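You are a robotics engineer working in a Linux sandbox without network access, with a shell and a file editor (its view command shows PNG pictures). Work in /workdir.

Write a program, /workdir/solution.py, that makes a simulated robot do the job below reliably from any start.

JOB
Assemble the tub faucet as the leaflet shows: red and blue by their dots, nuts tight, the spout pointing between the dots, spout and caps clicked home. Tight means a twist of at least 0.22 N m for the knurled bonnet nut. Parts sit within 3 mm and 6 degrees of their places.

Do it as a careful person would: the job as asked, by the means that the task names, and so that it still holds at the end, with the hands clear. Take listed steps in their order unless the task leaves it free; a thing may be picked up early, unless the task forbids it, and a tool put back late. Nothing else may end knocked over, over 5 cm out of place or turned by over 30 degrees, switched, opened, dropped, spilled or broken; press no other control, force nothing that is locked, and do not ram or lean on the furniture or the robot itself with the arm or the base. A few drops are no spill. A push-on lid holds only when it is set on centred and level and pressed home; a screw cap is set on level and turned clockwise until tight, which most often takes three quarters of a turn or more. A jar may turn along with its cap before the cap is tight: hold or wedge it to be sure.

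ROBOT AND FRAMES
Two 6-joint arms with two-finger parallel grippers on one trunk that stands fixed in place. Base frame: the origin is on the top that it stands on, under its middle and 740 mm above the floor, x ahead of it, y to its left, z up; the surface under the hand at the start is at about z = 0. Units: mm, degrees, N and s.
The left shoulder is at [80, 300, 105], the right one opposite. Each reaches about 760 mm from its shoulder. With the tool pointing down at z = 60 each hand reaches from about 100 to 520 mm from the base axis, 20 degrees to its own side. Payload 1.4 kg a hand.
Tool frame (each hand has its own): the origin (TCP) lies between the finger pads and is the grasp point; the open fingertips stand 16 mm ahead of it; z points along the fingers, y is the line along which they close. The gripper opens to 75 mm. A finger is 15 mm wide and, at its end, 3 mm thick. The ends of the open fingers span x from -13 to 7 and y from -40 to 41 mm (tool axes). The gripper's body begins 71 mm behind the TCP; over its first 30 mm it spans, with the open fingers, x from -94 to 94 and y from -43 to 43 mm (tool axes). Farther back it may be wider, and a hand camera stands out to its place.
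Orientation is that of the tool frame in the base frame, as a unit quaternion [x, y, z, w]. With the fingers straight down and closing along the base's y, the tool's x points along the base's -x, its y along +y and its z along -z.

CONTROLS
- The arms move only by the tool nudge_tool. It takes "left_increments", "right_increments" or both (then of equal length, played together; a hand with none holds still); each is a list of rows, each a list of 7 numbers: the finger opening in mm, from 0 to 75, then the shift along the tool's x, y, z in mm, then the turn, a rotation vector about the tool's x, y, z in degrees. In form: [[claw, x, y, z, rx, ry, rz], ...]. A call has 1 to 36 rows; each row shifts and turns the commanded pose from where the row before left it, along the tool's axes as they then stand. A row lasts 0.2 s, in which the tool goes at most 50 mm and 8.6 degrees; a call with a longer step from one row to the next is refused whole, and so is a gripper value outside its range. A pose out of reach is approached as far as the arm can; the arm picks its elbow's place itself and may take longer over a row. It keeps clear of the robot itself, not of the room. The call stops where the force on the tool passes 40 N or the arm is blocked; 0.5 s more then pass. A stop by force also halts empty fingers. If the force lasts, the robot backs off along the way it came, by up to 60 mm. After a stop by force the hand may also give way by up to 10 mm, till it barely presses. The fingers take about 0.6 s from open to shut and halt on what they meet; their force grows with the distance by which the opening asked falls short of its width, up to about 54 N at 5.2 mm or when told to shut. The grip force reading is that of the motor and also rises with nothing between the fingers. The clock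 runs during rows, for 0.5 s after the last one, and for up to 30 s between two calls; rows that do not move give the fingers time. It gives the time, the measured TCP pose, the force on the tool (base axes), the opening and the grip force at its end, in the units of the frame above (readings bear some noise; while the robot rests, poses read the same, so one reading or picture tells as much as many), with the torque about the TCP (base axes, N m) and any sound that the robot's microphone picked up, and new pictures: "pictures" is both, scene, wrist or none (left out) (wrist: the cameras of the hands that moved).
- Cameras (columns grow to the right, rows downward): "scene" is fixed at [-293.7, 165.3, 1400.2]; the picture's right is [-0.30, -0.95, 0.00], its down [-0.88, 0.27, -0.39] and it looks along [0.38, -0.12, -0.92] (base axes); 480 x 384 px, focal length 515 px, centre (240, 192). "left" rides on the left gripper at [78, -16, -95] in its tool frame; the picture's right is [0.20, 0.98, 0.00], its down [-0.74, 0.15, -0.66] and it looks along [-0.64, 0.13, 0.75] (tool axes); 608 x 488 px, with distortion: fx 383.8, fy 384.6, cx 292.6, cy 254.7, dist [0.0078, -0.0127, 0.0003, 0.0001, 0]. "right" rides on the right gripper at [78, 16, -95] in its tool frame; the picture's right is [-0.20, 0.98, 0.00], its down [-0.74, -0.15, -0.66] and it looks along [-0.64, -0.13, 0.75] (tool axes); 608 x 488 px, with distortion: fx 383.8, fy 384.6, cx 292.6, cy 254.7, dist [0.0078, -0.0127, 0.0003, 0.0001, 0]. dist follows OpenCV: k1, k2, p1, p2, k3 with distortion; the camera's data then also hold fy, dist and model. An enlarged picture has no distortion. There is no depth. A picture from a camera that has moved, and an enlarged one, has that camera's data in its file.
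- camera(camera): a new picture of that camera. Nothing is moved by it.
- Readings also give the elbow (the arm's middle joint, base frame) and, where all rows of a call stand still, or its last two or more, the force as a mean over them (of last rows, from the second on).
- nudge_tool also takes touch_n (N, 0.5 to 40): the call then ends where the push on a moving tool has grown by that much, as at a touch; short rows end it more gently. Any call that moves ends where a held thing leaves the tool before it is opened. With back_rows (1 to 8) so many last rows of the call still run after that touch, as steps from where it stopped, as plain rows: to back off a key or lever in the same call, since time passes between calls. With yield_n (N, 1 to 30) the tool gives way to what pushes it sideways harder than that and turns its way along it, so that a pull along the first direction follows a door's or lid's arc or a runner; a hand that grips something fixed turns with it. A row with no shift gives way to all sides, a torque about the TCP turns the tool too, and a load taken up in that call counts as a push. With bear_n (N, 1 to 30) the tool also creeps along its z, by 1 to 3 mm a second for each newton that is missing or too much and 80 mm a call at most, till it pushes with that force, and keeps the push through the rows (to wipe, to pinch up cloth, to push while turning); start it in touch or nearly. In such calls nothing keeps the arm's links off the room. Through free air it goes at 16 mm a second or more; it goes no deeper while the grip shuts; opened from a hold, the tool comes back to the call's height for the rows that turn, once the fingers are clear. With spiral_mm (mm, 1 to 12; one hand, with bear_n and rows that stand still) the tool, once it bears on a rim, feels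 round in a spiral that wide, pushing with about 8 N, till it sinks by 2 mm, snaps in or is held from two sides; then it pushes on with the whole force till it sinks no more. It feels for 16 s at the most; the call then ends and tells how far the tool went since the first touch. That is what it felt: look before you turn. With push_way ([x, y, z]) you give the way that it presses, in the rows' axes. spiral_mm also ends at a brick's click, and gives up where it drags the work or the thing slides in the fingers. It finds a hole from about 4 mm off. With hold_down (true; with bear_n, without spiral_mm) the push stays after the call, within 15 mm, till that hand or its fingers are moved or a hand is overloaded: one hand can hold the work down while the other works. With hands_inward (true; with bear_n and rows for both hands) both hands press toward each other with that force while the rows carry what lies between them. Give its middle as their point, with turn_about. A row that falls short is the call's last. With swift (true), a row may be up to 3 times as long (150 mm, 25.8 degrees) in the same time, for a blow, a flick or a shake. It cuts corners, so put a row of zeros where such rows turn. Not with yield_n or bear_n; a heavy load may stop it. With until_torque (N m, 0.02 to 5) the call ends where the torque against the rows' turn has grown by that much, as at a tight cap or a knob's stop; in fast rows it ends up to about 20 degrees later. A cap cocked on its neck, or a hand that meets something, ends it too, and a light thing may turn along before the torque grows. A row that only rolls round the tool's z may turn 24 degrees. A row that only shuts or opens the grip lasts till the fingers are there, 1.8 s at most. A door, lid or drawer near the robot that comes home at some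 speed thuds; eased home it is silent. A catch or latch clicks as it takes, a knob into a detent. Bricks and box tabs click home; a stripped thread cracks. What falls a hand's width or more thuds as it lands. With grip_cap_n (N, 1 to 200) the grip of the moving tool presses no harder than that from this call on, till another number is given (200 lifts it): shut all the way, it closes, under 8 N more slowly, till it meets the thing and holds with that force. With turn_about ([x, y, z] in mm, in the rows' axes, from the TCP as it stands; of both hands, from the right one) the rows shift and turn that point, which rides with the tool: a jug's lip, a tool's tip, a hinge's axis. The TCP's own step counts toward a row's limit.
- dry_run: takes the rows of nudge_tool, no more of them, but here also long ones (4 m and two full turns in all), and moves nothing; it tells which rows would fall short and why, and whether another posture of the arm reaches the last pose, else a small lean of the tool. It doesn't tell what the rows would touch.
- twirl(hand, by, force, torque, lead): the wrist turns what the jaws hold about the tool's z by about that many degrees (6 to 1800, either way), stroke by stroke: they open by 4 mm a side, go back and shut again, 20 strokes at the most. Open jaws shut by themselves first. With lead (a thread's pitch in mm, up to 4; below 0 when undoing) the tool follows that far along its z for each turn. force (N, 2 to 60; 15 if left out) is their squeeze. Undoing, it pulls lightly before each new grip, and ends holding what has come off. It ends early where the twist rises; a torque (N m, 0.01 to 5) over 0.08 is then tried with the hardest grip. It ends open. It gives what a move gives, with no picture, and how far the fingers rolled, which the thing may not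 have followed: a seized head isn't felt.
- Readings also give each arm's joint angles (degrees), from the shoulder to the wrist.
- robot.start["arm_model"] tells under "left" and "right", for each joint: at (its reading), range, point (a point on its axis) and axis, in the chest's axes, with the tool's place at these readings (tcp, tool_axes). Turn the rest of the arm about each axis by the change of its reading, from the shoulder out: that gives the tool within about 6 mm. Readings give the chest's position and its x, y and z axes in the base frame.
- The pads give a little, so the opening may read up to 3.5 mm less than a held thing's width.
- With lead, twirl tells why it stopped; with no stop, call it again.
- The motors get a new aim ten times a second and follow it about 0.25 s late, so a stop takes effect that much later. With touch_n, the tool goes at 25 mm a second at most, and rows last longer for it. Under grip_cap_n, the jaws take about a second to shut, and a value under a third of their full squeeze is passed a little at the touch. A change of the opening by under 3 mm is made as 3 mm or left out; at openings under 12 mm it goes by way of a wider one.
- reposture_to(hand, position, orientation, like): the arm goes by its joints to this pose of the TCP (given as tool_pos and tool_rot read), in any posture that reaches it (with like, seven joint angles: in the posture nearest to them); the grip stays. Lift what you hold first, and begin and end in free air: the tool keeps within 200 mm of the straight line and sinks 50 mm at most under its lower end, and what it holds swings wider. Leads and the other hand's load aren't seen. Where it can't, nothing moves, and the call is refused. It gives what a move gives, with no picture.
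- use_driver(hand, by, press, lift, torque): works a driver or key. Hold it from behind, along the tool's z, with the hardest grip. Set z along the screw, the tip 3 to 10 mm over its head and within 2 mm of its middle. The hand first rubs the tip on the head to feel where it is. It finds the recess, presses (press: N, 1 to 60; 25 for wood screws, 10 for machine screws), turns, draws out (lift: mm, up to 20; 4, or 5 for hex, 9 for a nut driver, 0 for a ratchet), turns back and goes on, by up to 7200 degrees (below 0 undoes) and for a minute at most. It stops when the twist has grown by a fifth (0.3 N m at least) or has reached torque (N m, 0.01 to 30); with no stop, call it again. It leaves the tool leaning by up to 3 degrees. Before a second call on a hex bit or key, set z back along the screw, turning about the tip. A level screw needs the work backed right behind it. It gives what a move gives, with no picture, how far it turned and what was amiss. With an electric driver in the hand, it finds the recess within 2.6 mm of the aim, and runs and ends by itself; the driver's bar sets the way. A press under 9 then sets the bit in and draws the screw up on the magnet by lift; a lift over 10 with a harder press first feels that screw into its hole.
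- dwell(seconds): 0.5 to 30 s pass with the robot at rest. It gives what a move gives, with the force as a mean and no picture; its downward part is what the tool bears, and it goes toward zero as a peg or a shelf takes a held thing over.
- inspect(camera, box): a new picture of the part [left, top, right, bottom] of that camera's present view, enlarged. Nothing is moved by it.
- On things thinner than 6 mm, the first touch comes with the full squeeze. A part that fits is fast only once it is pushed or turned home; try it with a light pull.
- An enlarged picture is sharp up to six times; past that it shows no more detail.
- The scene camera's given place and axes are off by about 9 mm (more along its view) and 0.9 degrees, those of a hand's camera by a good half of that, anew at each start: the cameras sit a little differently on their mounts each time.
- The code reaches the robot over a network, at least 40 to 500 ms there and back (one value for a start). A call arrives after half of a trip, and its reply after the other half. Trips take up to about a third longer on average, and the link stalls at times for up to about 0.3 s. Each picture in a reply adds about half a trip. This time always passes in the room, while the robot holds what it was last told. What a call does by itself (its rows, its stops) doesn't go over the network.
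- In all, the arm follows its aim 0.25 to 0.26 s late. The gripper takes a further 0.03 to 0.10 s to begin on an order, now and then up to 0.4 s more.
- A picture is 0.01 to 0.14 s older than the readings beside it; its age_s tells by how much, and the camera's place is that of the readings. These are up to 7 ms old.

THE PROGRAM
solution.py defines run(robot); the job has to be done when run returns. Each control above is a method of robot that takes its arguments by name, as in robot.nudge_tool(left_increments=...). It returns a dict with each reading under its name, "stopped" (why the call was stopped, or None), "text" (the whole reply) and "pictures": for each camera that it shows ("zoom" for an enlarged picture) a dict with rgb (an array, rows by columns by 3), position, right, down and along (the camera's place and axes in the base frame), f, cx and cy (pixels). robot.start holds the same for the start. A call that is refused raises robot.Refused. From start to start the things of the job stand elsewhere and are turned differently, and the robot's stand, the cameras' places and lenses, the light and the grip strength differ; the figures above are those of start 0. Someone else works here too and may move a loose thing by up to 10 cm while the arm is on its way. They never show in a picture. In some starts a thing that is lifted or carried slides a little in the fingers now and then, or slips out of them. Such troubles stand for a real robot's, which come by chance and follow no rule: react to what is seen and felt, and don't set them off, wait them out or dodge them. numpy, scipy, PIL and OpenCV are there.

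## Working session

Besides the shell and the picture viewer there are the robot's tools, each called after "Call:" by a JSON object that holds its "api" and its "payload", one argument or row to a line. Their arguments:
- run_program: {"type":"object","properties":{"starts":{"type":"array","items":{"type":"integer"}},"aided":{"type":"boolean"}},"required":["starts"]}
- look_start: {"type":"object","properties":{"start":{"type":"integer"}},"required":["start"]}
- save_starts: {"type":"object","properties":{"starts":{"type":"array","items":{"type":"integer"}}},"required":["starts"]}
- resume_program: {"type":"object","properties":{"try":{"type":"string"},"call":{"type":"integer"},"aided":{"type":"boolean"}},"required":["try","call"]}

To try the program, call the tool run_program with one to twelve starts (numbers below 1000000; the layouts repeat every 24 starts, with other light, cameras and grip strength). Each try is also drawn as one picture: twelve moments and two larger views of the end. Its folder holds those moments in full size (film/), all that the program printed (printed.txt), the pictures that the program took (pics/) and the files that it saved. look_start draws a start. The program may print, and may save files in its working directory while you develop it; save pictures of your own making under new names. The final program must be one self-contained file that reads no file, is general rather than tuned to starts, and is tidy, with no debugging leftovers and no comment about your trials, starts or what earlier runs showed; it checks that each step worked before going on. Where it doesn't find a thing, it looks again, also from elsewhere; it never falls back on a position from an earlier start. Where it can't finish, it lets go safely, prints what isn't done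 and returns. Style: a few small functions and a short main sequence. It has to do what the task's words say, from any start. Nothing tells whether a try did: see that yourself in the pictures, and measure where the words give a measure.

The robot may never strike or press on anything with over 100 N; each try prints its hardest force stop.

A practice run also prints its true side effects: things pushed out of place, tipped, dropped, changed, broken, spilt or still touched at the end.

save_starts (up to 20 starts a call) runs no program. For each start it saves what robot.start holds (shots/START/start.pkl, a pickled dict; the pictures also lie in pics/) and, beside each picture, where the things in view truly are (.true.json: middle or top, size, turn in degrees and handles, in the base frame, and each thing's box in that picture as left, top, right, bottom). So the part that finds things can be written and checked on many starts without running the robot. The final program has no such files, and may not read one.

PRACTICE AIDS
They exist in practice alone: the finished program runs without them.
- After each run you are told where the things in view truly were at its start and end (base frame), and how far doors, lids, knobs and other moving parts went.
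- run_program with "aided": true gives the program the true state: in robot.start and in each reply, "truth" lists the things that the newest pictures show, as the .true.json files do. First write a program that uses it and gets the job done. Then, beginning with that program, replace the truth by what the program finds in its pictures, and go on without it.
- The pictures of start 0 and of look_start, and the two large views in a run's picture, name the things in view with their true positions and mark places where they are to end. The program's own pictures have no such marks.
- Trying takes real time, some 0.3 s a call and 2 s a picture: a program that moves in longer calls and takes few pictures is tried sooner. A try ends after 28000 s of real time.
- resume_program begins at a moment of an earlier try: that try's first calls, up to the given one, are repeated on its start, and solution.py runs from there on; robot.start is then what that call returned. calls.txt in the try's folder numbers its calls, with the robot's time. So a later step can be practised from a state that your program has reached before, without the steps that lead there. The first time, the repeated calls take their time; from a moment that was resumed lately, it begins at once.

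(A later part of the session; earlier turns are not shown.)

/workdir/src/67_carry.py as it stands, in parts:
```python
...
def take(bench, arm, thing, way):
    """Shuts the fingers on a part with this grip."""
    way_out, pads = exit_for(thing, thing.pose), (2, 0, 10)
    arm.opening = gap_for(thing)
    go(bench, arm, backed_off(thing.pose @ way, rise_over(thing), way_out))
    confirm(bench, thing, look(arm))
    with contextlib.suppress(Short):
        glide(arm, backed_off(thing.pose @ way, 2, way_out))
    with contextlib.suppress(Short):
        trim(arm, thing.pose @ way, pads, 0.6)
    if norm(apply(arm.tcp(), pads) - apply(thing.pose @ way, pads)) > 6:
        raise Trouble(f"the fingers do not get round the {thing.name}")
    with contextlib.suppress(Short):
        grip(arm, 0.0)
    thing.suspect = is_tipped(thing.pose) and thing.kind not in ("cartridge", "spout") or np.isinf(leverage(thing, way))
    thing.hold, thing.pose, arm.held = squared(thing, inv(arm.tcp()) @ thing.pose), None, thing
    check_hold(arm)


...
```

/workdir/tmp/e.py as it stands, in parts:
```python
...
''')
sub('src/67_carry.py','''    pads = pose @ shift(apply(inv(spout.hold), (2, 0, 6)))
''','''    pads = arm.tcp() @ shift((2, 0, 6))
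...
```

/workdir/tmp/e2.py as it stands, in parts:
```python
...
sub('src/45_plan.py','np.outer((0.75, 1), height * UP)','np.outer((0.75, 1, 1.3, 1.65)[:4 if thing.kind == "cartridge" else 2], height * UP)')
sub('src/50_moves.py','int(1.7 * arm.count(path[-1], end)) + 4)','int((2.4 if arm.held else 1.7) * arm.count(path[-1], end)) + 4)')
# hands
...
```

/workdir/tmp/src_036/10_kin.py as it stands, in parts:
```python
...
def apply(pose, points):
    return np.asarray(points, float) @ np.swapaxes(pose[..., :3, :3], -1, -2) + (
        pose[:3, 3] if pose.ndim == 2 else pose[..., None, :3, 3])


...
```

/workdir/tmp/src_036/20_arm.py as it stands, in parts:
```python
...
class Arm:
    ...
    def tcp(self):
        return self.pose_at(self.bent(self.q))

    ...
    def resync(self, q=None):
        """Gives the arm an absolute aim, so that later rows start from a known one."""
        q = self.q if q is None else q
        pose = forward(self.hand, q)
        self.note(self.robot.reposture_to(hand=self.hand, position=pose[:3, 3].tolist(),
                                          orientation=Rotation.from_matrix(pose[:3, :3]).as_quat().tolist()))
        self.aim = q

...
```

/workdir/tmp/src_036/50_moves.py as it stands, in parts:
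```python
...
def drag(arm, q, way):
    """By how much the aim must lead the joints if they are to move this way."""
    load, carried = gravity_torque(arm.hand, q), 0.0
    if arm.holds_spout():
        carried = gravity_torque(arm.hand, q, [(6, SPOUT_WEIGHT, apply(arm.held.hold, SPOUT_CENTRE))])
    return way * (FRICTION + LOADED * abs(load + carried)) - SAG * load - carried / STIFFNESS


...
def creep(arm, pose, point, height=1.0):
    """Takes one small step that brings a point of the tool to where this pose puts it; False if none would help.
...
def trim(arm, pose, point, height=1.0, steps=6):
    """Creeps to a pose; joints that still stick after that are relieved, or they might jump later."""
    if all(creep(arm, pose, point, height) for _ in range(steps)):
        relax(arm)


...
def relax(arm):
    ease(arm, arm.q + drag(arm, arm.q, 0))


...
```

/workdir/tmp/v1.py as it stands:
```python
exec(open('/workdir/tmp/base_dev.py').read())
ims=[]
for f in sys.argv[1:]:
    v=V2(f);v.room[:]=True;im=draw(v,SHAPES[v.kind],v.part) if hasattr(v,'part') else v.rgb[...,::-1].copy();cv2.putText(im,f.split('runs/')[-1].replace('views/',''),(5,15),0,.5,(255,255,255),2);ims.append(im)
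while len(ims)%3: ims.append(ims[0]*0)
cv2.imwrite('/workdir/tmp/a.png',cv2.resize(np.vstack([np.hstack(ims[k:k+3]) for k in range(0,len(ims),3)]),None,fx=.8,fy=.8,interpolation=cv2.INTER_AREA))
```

View /workdir/tmp/a.png

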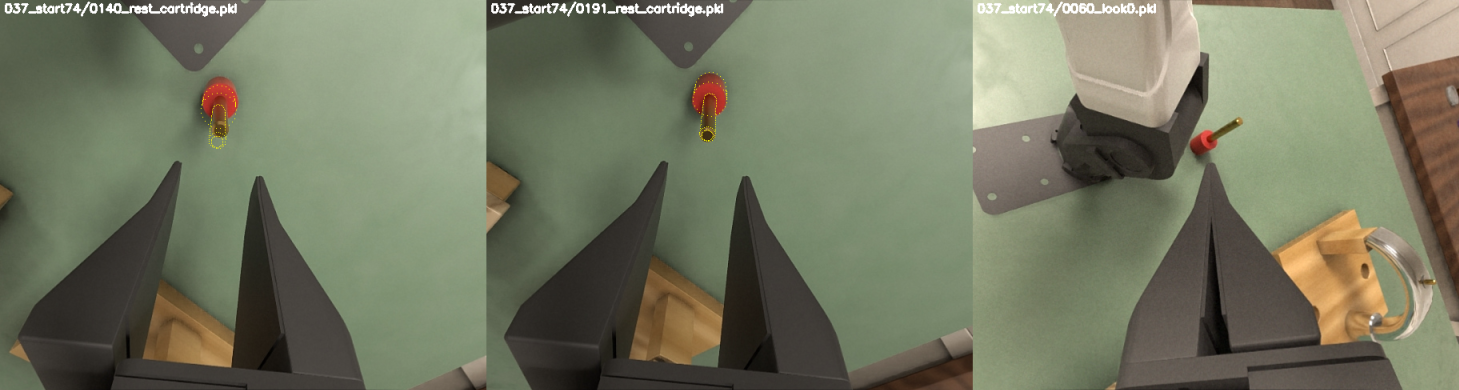

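Call:
{"api": "resume_program", "payload": {
  "try": "037_start74",
  "call": 137,
  "aided": true
}}

```text
start 74: the program ran to its end; ended at 482 s after 19 calls; force stops 0; side effects: none; picture: runs/038_start74/film.png
truly, at the start (base frame, mm): faucet deck plate middle [306.0, 187.0, 43.0], turned -92.0 degrees; valve cover middle [457.0, -238.0, 21.0], turned 16.0 degrees; crystal knob middle [195.0, 77.0, 18.0], turned -143.0 degrees; valve cartridge middle [445.0, 373.0, 41.0], turned -169.0 degrees; valve cover middle [40.0, -101.0, 21.0], turned -109.0 degrees; crystal knob middle [288.0, -311.0, 18.0], turned 107.0 degrees; spout flange middle [489.0, 5.0, 6.0], turned 157.0 degrees; knurled bonnet nut middle [241.0, -74.0, 11.0], turned -120.0 degrees; index cap middle [120.0, -71.0, 7.0], turned 103.0 degrees; knurled bonnet nut middle [433.0, -160.0, 11.0], turned -101.0 degrees; arched spout middle [340.0, 551.0, 80.0], turned -93.0 degrees; diverter button middle [518.0, 212.0, 9.0], turned 44.0 degrees; leaflet middle [648.0, 206.0, 133.0], turned -89.0 degrees; spout holder middle [340.0, 551.0, 44.0], turned -93.0 degrees
truly, at the end (base frame, mm): faucet deck plate middle [306.0, 187.0, 43.0], turned -92.0 degrees; valve cartridge middle [89.0, 419.0, 41.0], turned 2.0 degrees; valve cover middle [457.0, -238.0, 21.0], turned 16.0 degrees; crystal knob middle [195.0, 77.0, 18.0], turned -143.0 degrees; valve cartridge middle [445.0, 373.0, 41.0], turned -169.0 degrees; valve cover middle [40.0, -101.0, 21.0], turned -109.0 degrees; crystal knob middle [288.0, -311.0, 18.0], turned 107.0 degrees; spout flange middle [489.0, 5.0, 6.0], turned 157.0 degrees; knurled bonnet nut middle [241.0, -74.0, 11.0], turned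 -120.0 degrees; knurled bonnet nut middle [433.0, -160.0, 11.0], turned -101.0 degrees; index cap middle [321.0, -152.0, 7.0], turned -86.0 degrees; arched spout middle [340.0, 551.0, 80.0], turned -93.0 degrees; diverter button middle [518.0, 212.0, 9.0], turned 44.0 degrees; spout holder middle [340.0, 551.0, 44.0], turned -93.0 degrees
```

```bash
cd /workdir && cut -c1-330 runs/038_start74/log.txt; python3 tmp/v1.py runs/038_start74/views/*look*
```

```text
  [139] settle 0.54 moved [ 0.7 -0.9 -0. ] 0.0 err [ 2.  -2.4 -0.5] yaw 0.0 2.0
  [147] blocked [ 96.2 407.6  98.2] miss [  3.  -10.6  30.4] F [-0.7, -0.2, -1.4] 0.02 w 32.0
   q [ 51.8 -31.2 132.7  77.5  -4.9  22.6] aim-q [ 4.6 11.9  0.5 -3.6  0.8  1.4] want-q [ 4.5 12.   1.7 -4.8  0.4  1.3] creeps [[0.8, -1.0, 4.6], [0.8, -1.0, 4.6], [0.8, -1.0, 4.6], [0.8, -1.0, 4.6], [0.8, -1.0, 4.6], [0.8, -1.0, 4.6]]
the fingers do not get round the red cartridge
  [155] looked at [ 90. 400.  90.] ['r365', 'r368', 'r468']
```

View /workdir/tmp/a.png

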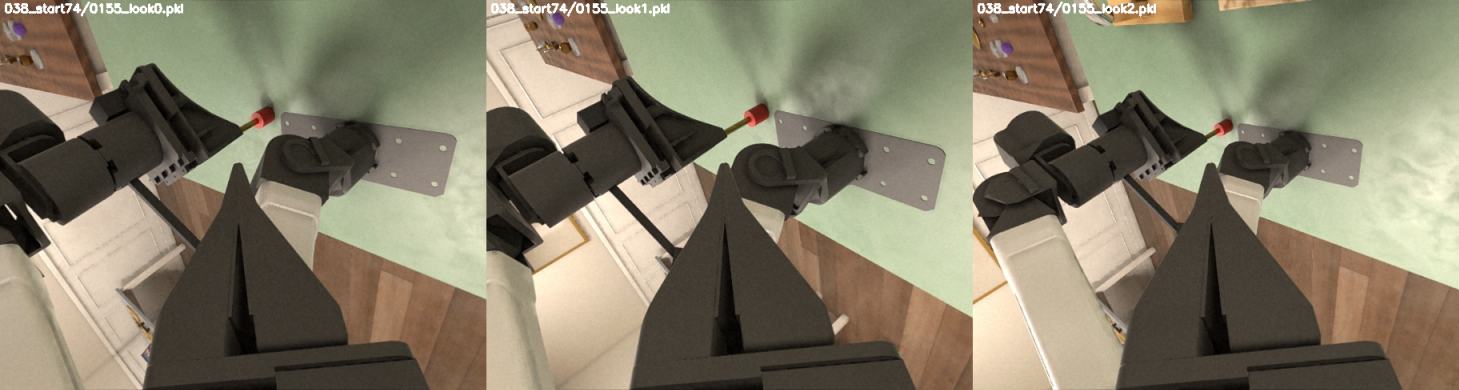

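```bash
cd /workdir && python3 - <<'E'
import sys;sys.path.insert(0,'/workdir/tmp');from ed import *
sub('src/50_moves.py','''    if all(creep(arm, pose, point, height) for _ in range(steps)):
        relax(arm)
''','''    if all(creep(arm, pose, point, height) for _ in range(steps)):
        arm.resync(arm.q + drag(arm, arm.q, 0))
''')
sub('src/67_carry.py','''    if norm(apply(arm.tcp(), pads) - apply(thing.pose @ way, pads)) > 6:
''','''    miss = apply(inv(thing.pose) @ arm.tcp(), pads) - apply(way, pads)
    if norm(miss * [1, 1, 0.4 if thing.kind == "cartridge" else 1]) > 6:
''')
E
cat exp_spout.py; grep -c reposture runs/037_start75/calls.txt; W=200 tmp/l.sh 037 69 "STEP put_on_blue_cover" "STEP put_on_red_knob" "bear\|inspect\|looked" | head -30;  W=200 tmp/l.sh 037 77 "STEP put_on_button" "STEP retire" "inspect\|looked" | head -24
```

```text
def _run(robot):
    b=Bench(robot);attempt(b,find_things)
    b.fixed+=[drum(b.plate.pose@shift((x,0,0)),25,137) for x in(-VALVE,VALVE)]
    ok=attempt(b,put_on,b.parts[-3]) and attempt(b,put_on,b.spout) and attempt(b,put_on,b.parts[-1]);attempt(b,retire);print('ok',ok)
5
STEP put_on_blue_cover
 plan blue cover right lean 52.0 at [528.5 -156.9 -0.4] relay None
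 [470] settle 0.02 moved [-1.4 0.8 -0.4] 0.0 err [-18.8 66.9 -1.3] yaw 0.0 -42.0
## trouble: the blue cover is no longer where it was
 examine 0.5 (array([548.2, -222.8, 17.3]), 0.0) truth ([546.0, -223.0, 21.0], [0.0, 41.0], 0, -42.0)
 found cov .50/2 
 plan blue cover right lean 16.0 at [548.2 -222.8 -3.2] relay (array([350., -60.]), -53.3)
 [494] settle 0.06 moved [-0. 1.9 0.1] 0.0 err [2.2 2.1 -3.6] yaw -40.8 -42.0
## trouble: the blue cover is no longer where it was
 examine 0.5 (array([547.9, -222.5, 17.2]), 0.0) truth ([546.0, -223.0, 21.0], [0.0, 41.0], 0, -42.0)
 found cov .50/2 
 plan blue cover right lean 16.0 at [547.9 -222.5 -3.3] relay (array([350., -60.]), -53.3)
 [518] settle 0.07 moved [0.4 1.3 -0.] 0.0 err [2.3 1.8 -3.8] yaw -119.5 -42.0
## trouble: the blue cover is no longer where it was
 examine 0.5 (array([547.9, -222. , 17.4]), 0.0) truth ([546.0, -223.0, 21.0], [0.0, 41.0], 0, -42.0)
 found cov .50/2 
 plan blue cover right lean 16.0 at [547.9 -222. -3.1] relay (array([350., -60.]), -53.3)
 [548] settle 0.09 moved [-1. 3.2 -0.] -0.0 err [0.9 4.1 -3.6] yaw 38.9 -42.0
## trouble: the blue cover is no longer where it was
 examine 0.5 (array([547.8, -222.3, 17.4]), 0.0) truth ([546.0, -223.0, 21.0], [0.0, 41.0], 0, -42.0)
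 found cov .50/2 
 plan blue cover right lean 16.0 at [547.8 -222.3 -3.1] relay (array([350., -60.]), -53.3)
 [572] settle 0.26 moved [-7. 6.4 1.] 0.0 err [-5.2 7.2 -2.6] yaw -141.5 -42.0
 [581] inhand 0.51 [526.1 -220.1 71.2] tilt 1.9 tcp in part 29.5 w 49.3 err [-5.9 4.9 0.2] true tilt 0
 rest [350. -60. 0.] tilt 0.0 tool 14.099999999999994
 [583] inhand 0.56 [338.2 -69.5 68.2] tilt 0.8 tcp in part 29.4 w 49.3 err [1.2 -2.5 -2.8] true tilt 2
 left cover [343.9 -64. 20.5] -120.0 truth ([344.0, -63.0, 21.0], [0.0, 41.0], 0, -15.0)
 plan blue cover left lean 8.0 at [343.9 -64. 0.] relay None
 [593] settle 0.37 moved [1.2 1.9 -0.4] -0.0 err [1.2 1. -0.9] yaw -120.0 -15.0
 [604] inhand 0.53 [341.1 -58.3 71.] tilt 0.4 tcp in part 29.3 w 50.0 err [1.1 1.7 0.] true tilt 1
STEP put_on_button
 plan button left lean -10.0 at [150. 259.4 1.7] relay None
 [869] settle 0.39 moved [-1.1 -3.1 0.1] 0.0 err [-1.1 -0.7 1.3] yaw 0.0 23.0
 [876] inhand 0.60 [159.8 256.7 59.4] tilt 0.3 tcp in part 18.6 w 16.0 err [-1.2 -1.3 1.4] true tilt 1
 rest [170. 140. 0.] tilt 0.0 tool 10.300000000000011
 [879] inhand 0.57 [174.7 132.8 58.6] tilt 0.2 tcp in part 18.4 w 15.7 err [-0.3 -1.2 -0.4] true tilt 1
 left button [169.3 141.3 8.5] -72.0 truth ([170.0, 142.0, 9.0], [0.0, 17.0], 0, -49.0)
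 plan button left lean -32.0 at [169.3 141.3 0.] relay None
 [888] settle 0.33 moved [0.5 0.5 0.] 0.0 err [-0.2 -0.3 -0.5] yaw -72.0 -49.0
 [899] inhand 0.66 [166.8 114.6 56.7] tilt 1.4 tcp in part 17.5 w 16.0 err [-1.2 -1.4 -0.3] true tilt 0
 [902] inhand 0.71 [259.2 184.7 201.6] tilt 2.0 tcp in part 17.1 w 16.0 err [-0.8 -1.3 2.6] true tilt 4
 sight [263.5 198.8 169.1] moved [0.2 -2.] aside [-4.4 -16.] rated [0.47, 0.1, 0.14, 0.11, 0.26]
 [910] bear 7 [261.6 195.3 171.2] miss [-1.9 -3.5 -4.3] F [1.9, -0.3, 6.5] 0.04 w 16.0
 [910] enter True depth 5.6 [261.6 195.3 171.2] miss [-1.9 -3.5 2.1] F [1.9, -0.3, 6.5] 0.04 w 16.0
 [911] bear 6 [262.1 196.9 170.7] miss [-1.5 -1.9 1.] F [-2.9, -1.8, 8.5] 0.02 w 16.0
 [912] bear 10 [261.4 195.1 167.3] miss [-2.1 -3.7 -1.9] F [-5.0, 0.0, 10.7] 0.0 w 16.0
 [913] bear 10 [261.8 194.9 167.4] miss [-1.7 -3.9 1.6] F [-7.6, -1.6, 17.8] -0.01 w 16.0
 [914] bear 15 [260.4 194.4 164.9] miss [-3.1 -4.4 -1.1] F [-7.3, -2.1, 18.6] -0.04 w 16.0
 [915] bear 15 [261.1 194.4 164.6] miss [-2.5 -4.4 1.2] F [-10.9, -2.4, 23.7] 0.01 w 16.0
 [916] bear 20 [260. 193.5 162.9] miss [-3.6 -5.3 -0.1] F [-9.1, -1.1, 24.8] -0.02 w 16.0
 [917] bear 20 [260.4 193. 163.2] miss [-3.1 -5.8 1.7] F [-6.9, -1.0, 26.1] 0.02 w 16.0
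 [918] bear 24 [259.3 192.7 161.9] miss [-4.2 -6.1 0.2] F [-7.4, -0.8, 29.5] 0.01 w 16.0
## trouble: the button does not go home
 [923] inhand 0.68 [263.7 198.2 202.5] tilt 2.6 tcp in part 16.5 w 16.0 err [-0.3 -0.8 2.5] true tilt 6
```

```bash
cd /workdir; wc -l src/*.py; df -h /workdir | tail -1
```

```text
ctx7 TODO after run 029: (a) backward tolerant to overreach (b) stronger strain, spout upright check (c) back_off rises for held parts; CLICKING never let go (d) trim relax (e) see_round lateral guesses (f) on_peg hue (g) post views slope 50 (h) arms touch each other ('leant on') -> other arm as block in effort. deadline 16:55
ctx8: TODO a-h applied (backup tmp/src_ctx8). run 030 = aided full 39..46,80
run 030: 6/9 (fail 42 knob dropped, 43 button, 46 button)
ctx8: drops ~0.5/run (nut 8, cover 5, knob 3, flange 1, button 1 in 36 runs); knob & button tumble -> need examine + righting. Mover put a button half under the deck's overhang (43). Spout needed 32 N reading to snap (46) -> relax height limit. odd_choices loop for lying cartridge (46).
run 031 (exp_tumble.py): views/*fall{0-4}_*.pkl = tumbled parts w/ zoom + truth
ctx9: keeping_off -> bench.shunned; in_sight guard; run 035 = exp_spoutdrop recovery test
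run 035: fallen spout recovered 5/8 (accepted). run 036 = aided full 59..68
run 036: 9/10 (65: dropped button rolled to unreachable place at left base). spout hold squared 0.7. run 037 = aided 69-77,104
    13 src/00_head.py
   100 src/10_kin.py
   205 src/20_arm.py
   165 src/25_shapes.py
   105 src/30_survey.py
   254 src/35_find.py
   174 src/40_room.py
   178 src/45_plan.py
    97 src/50_moves.py
   112 src/60_hands.py
   219 src/65_search.py
   226 src/67_carry.py
   252 src/70_job.py
    58 src/80_main.py
  2158 total
/dev/vda        252G  6.3G   75G   8% /
```

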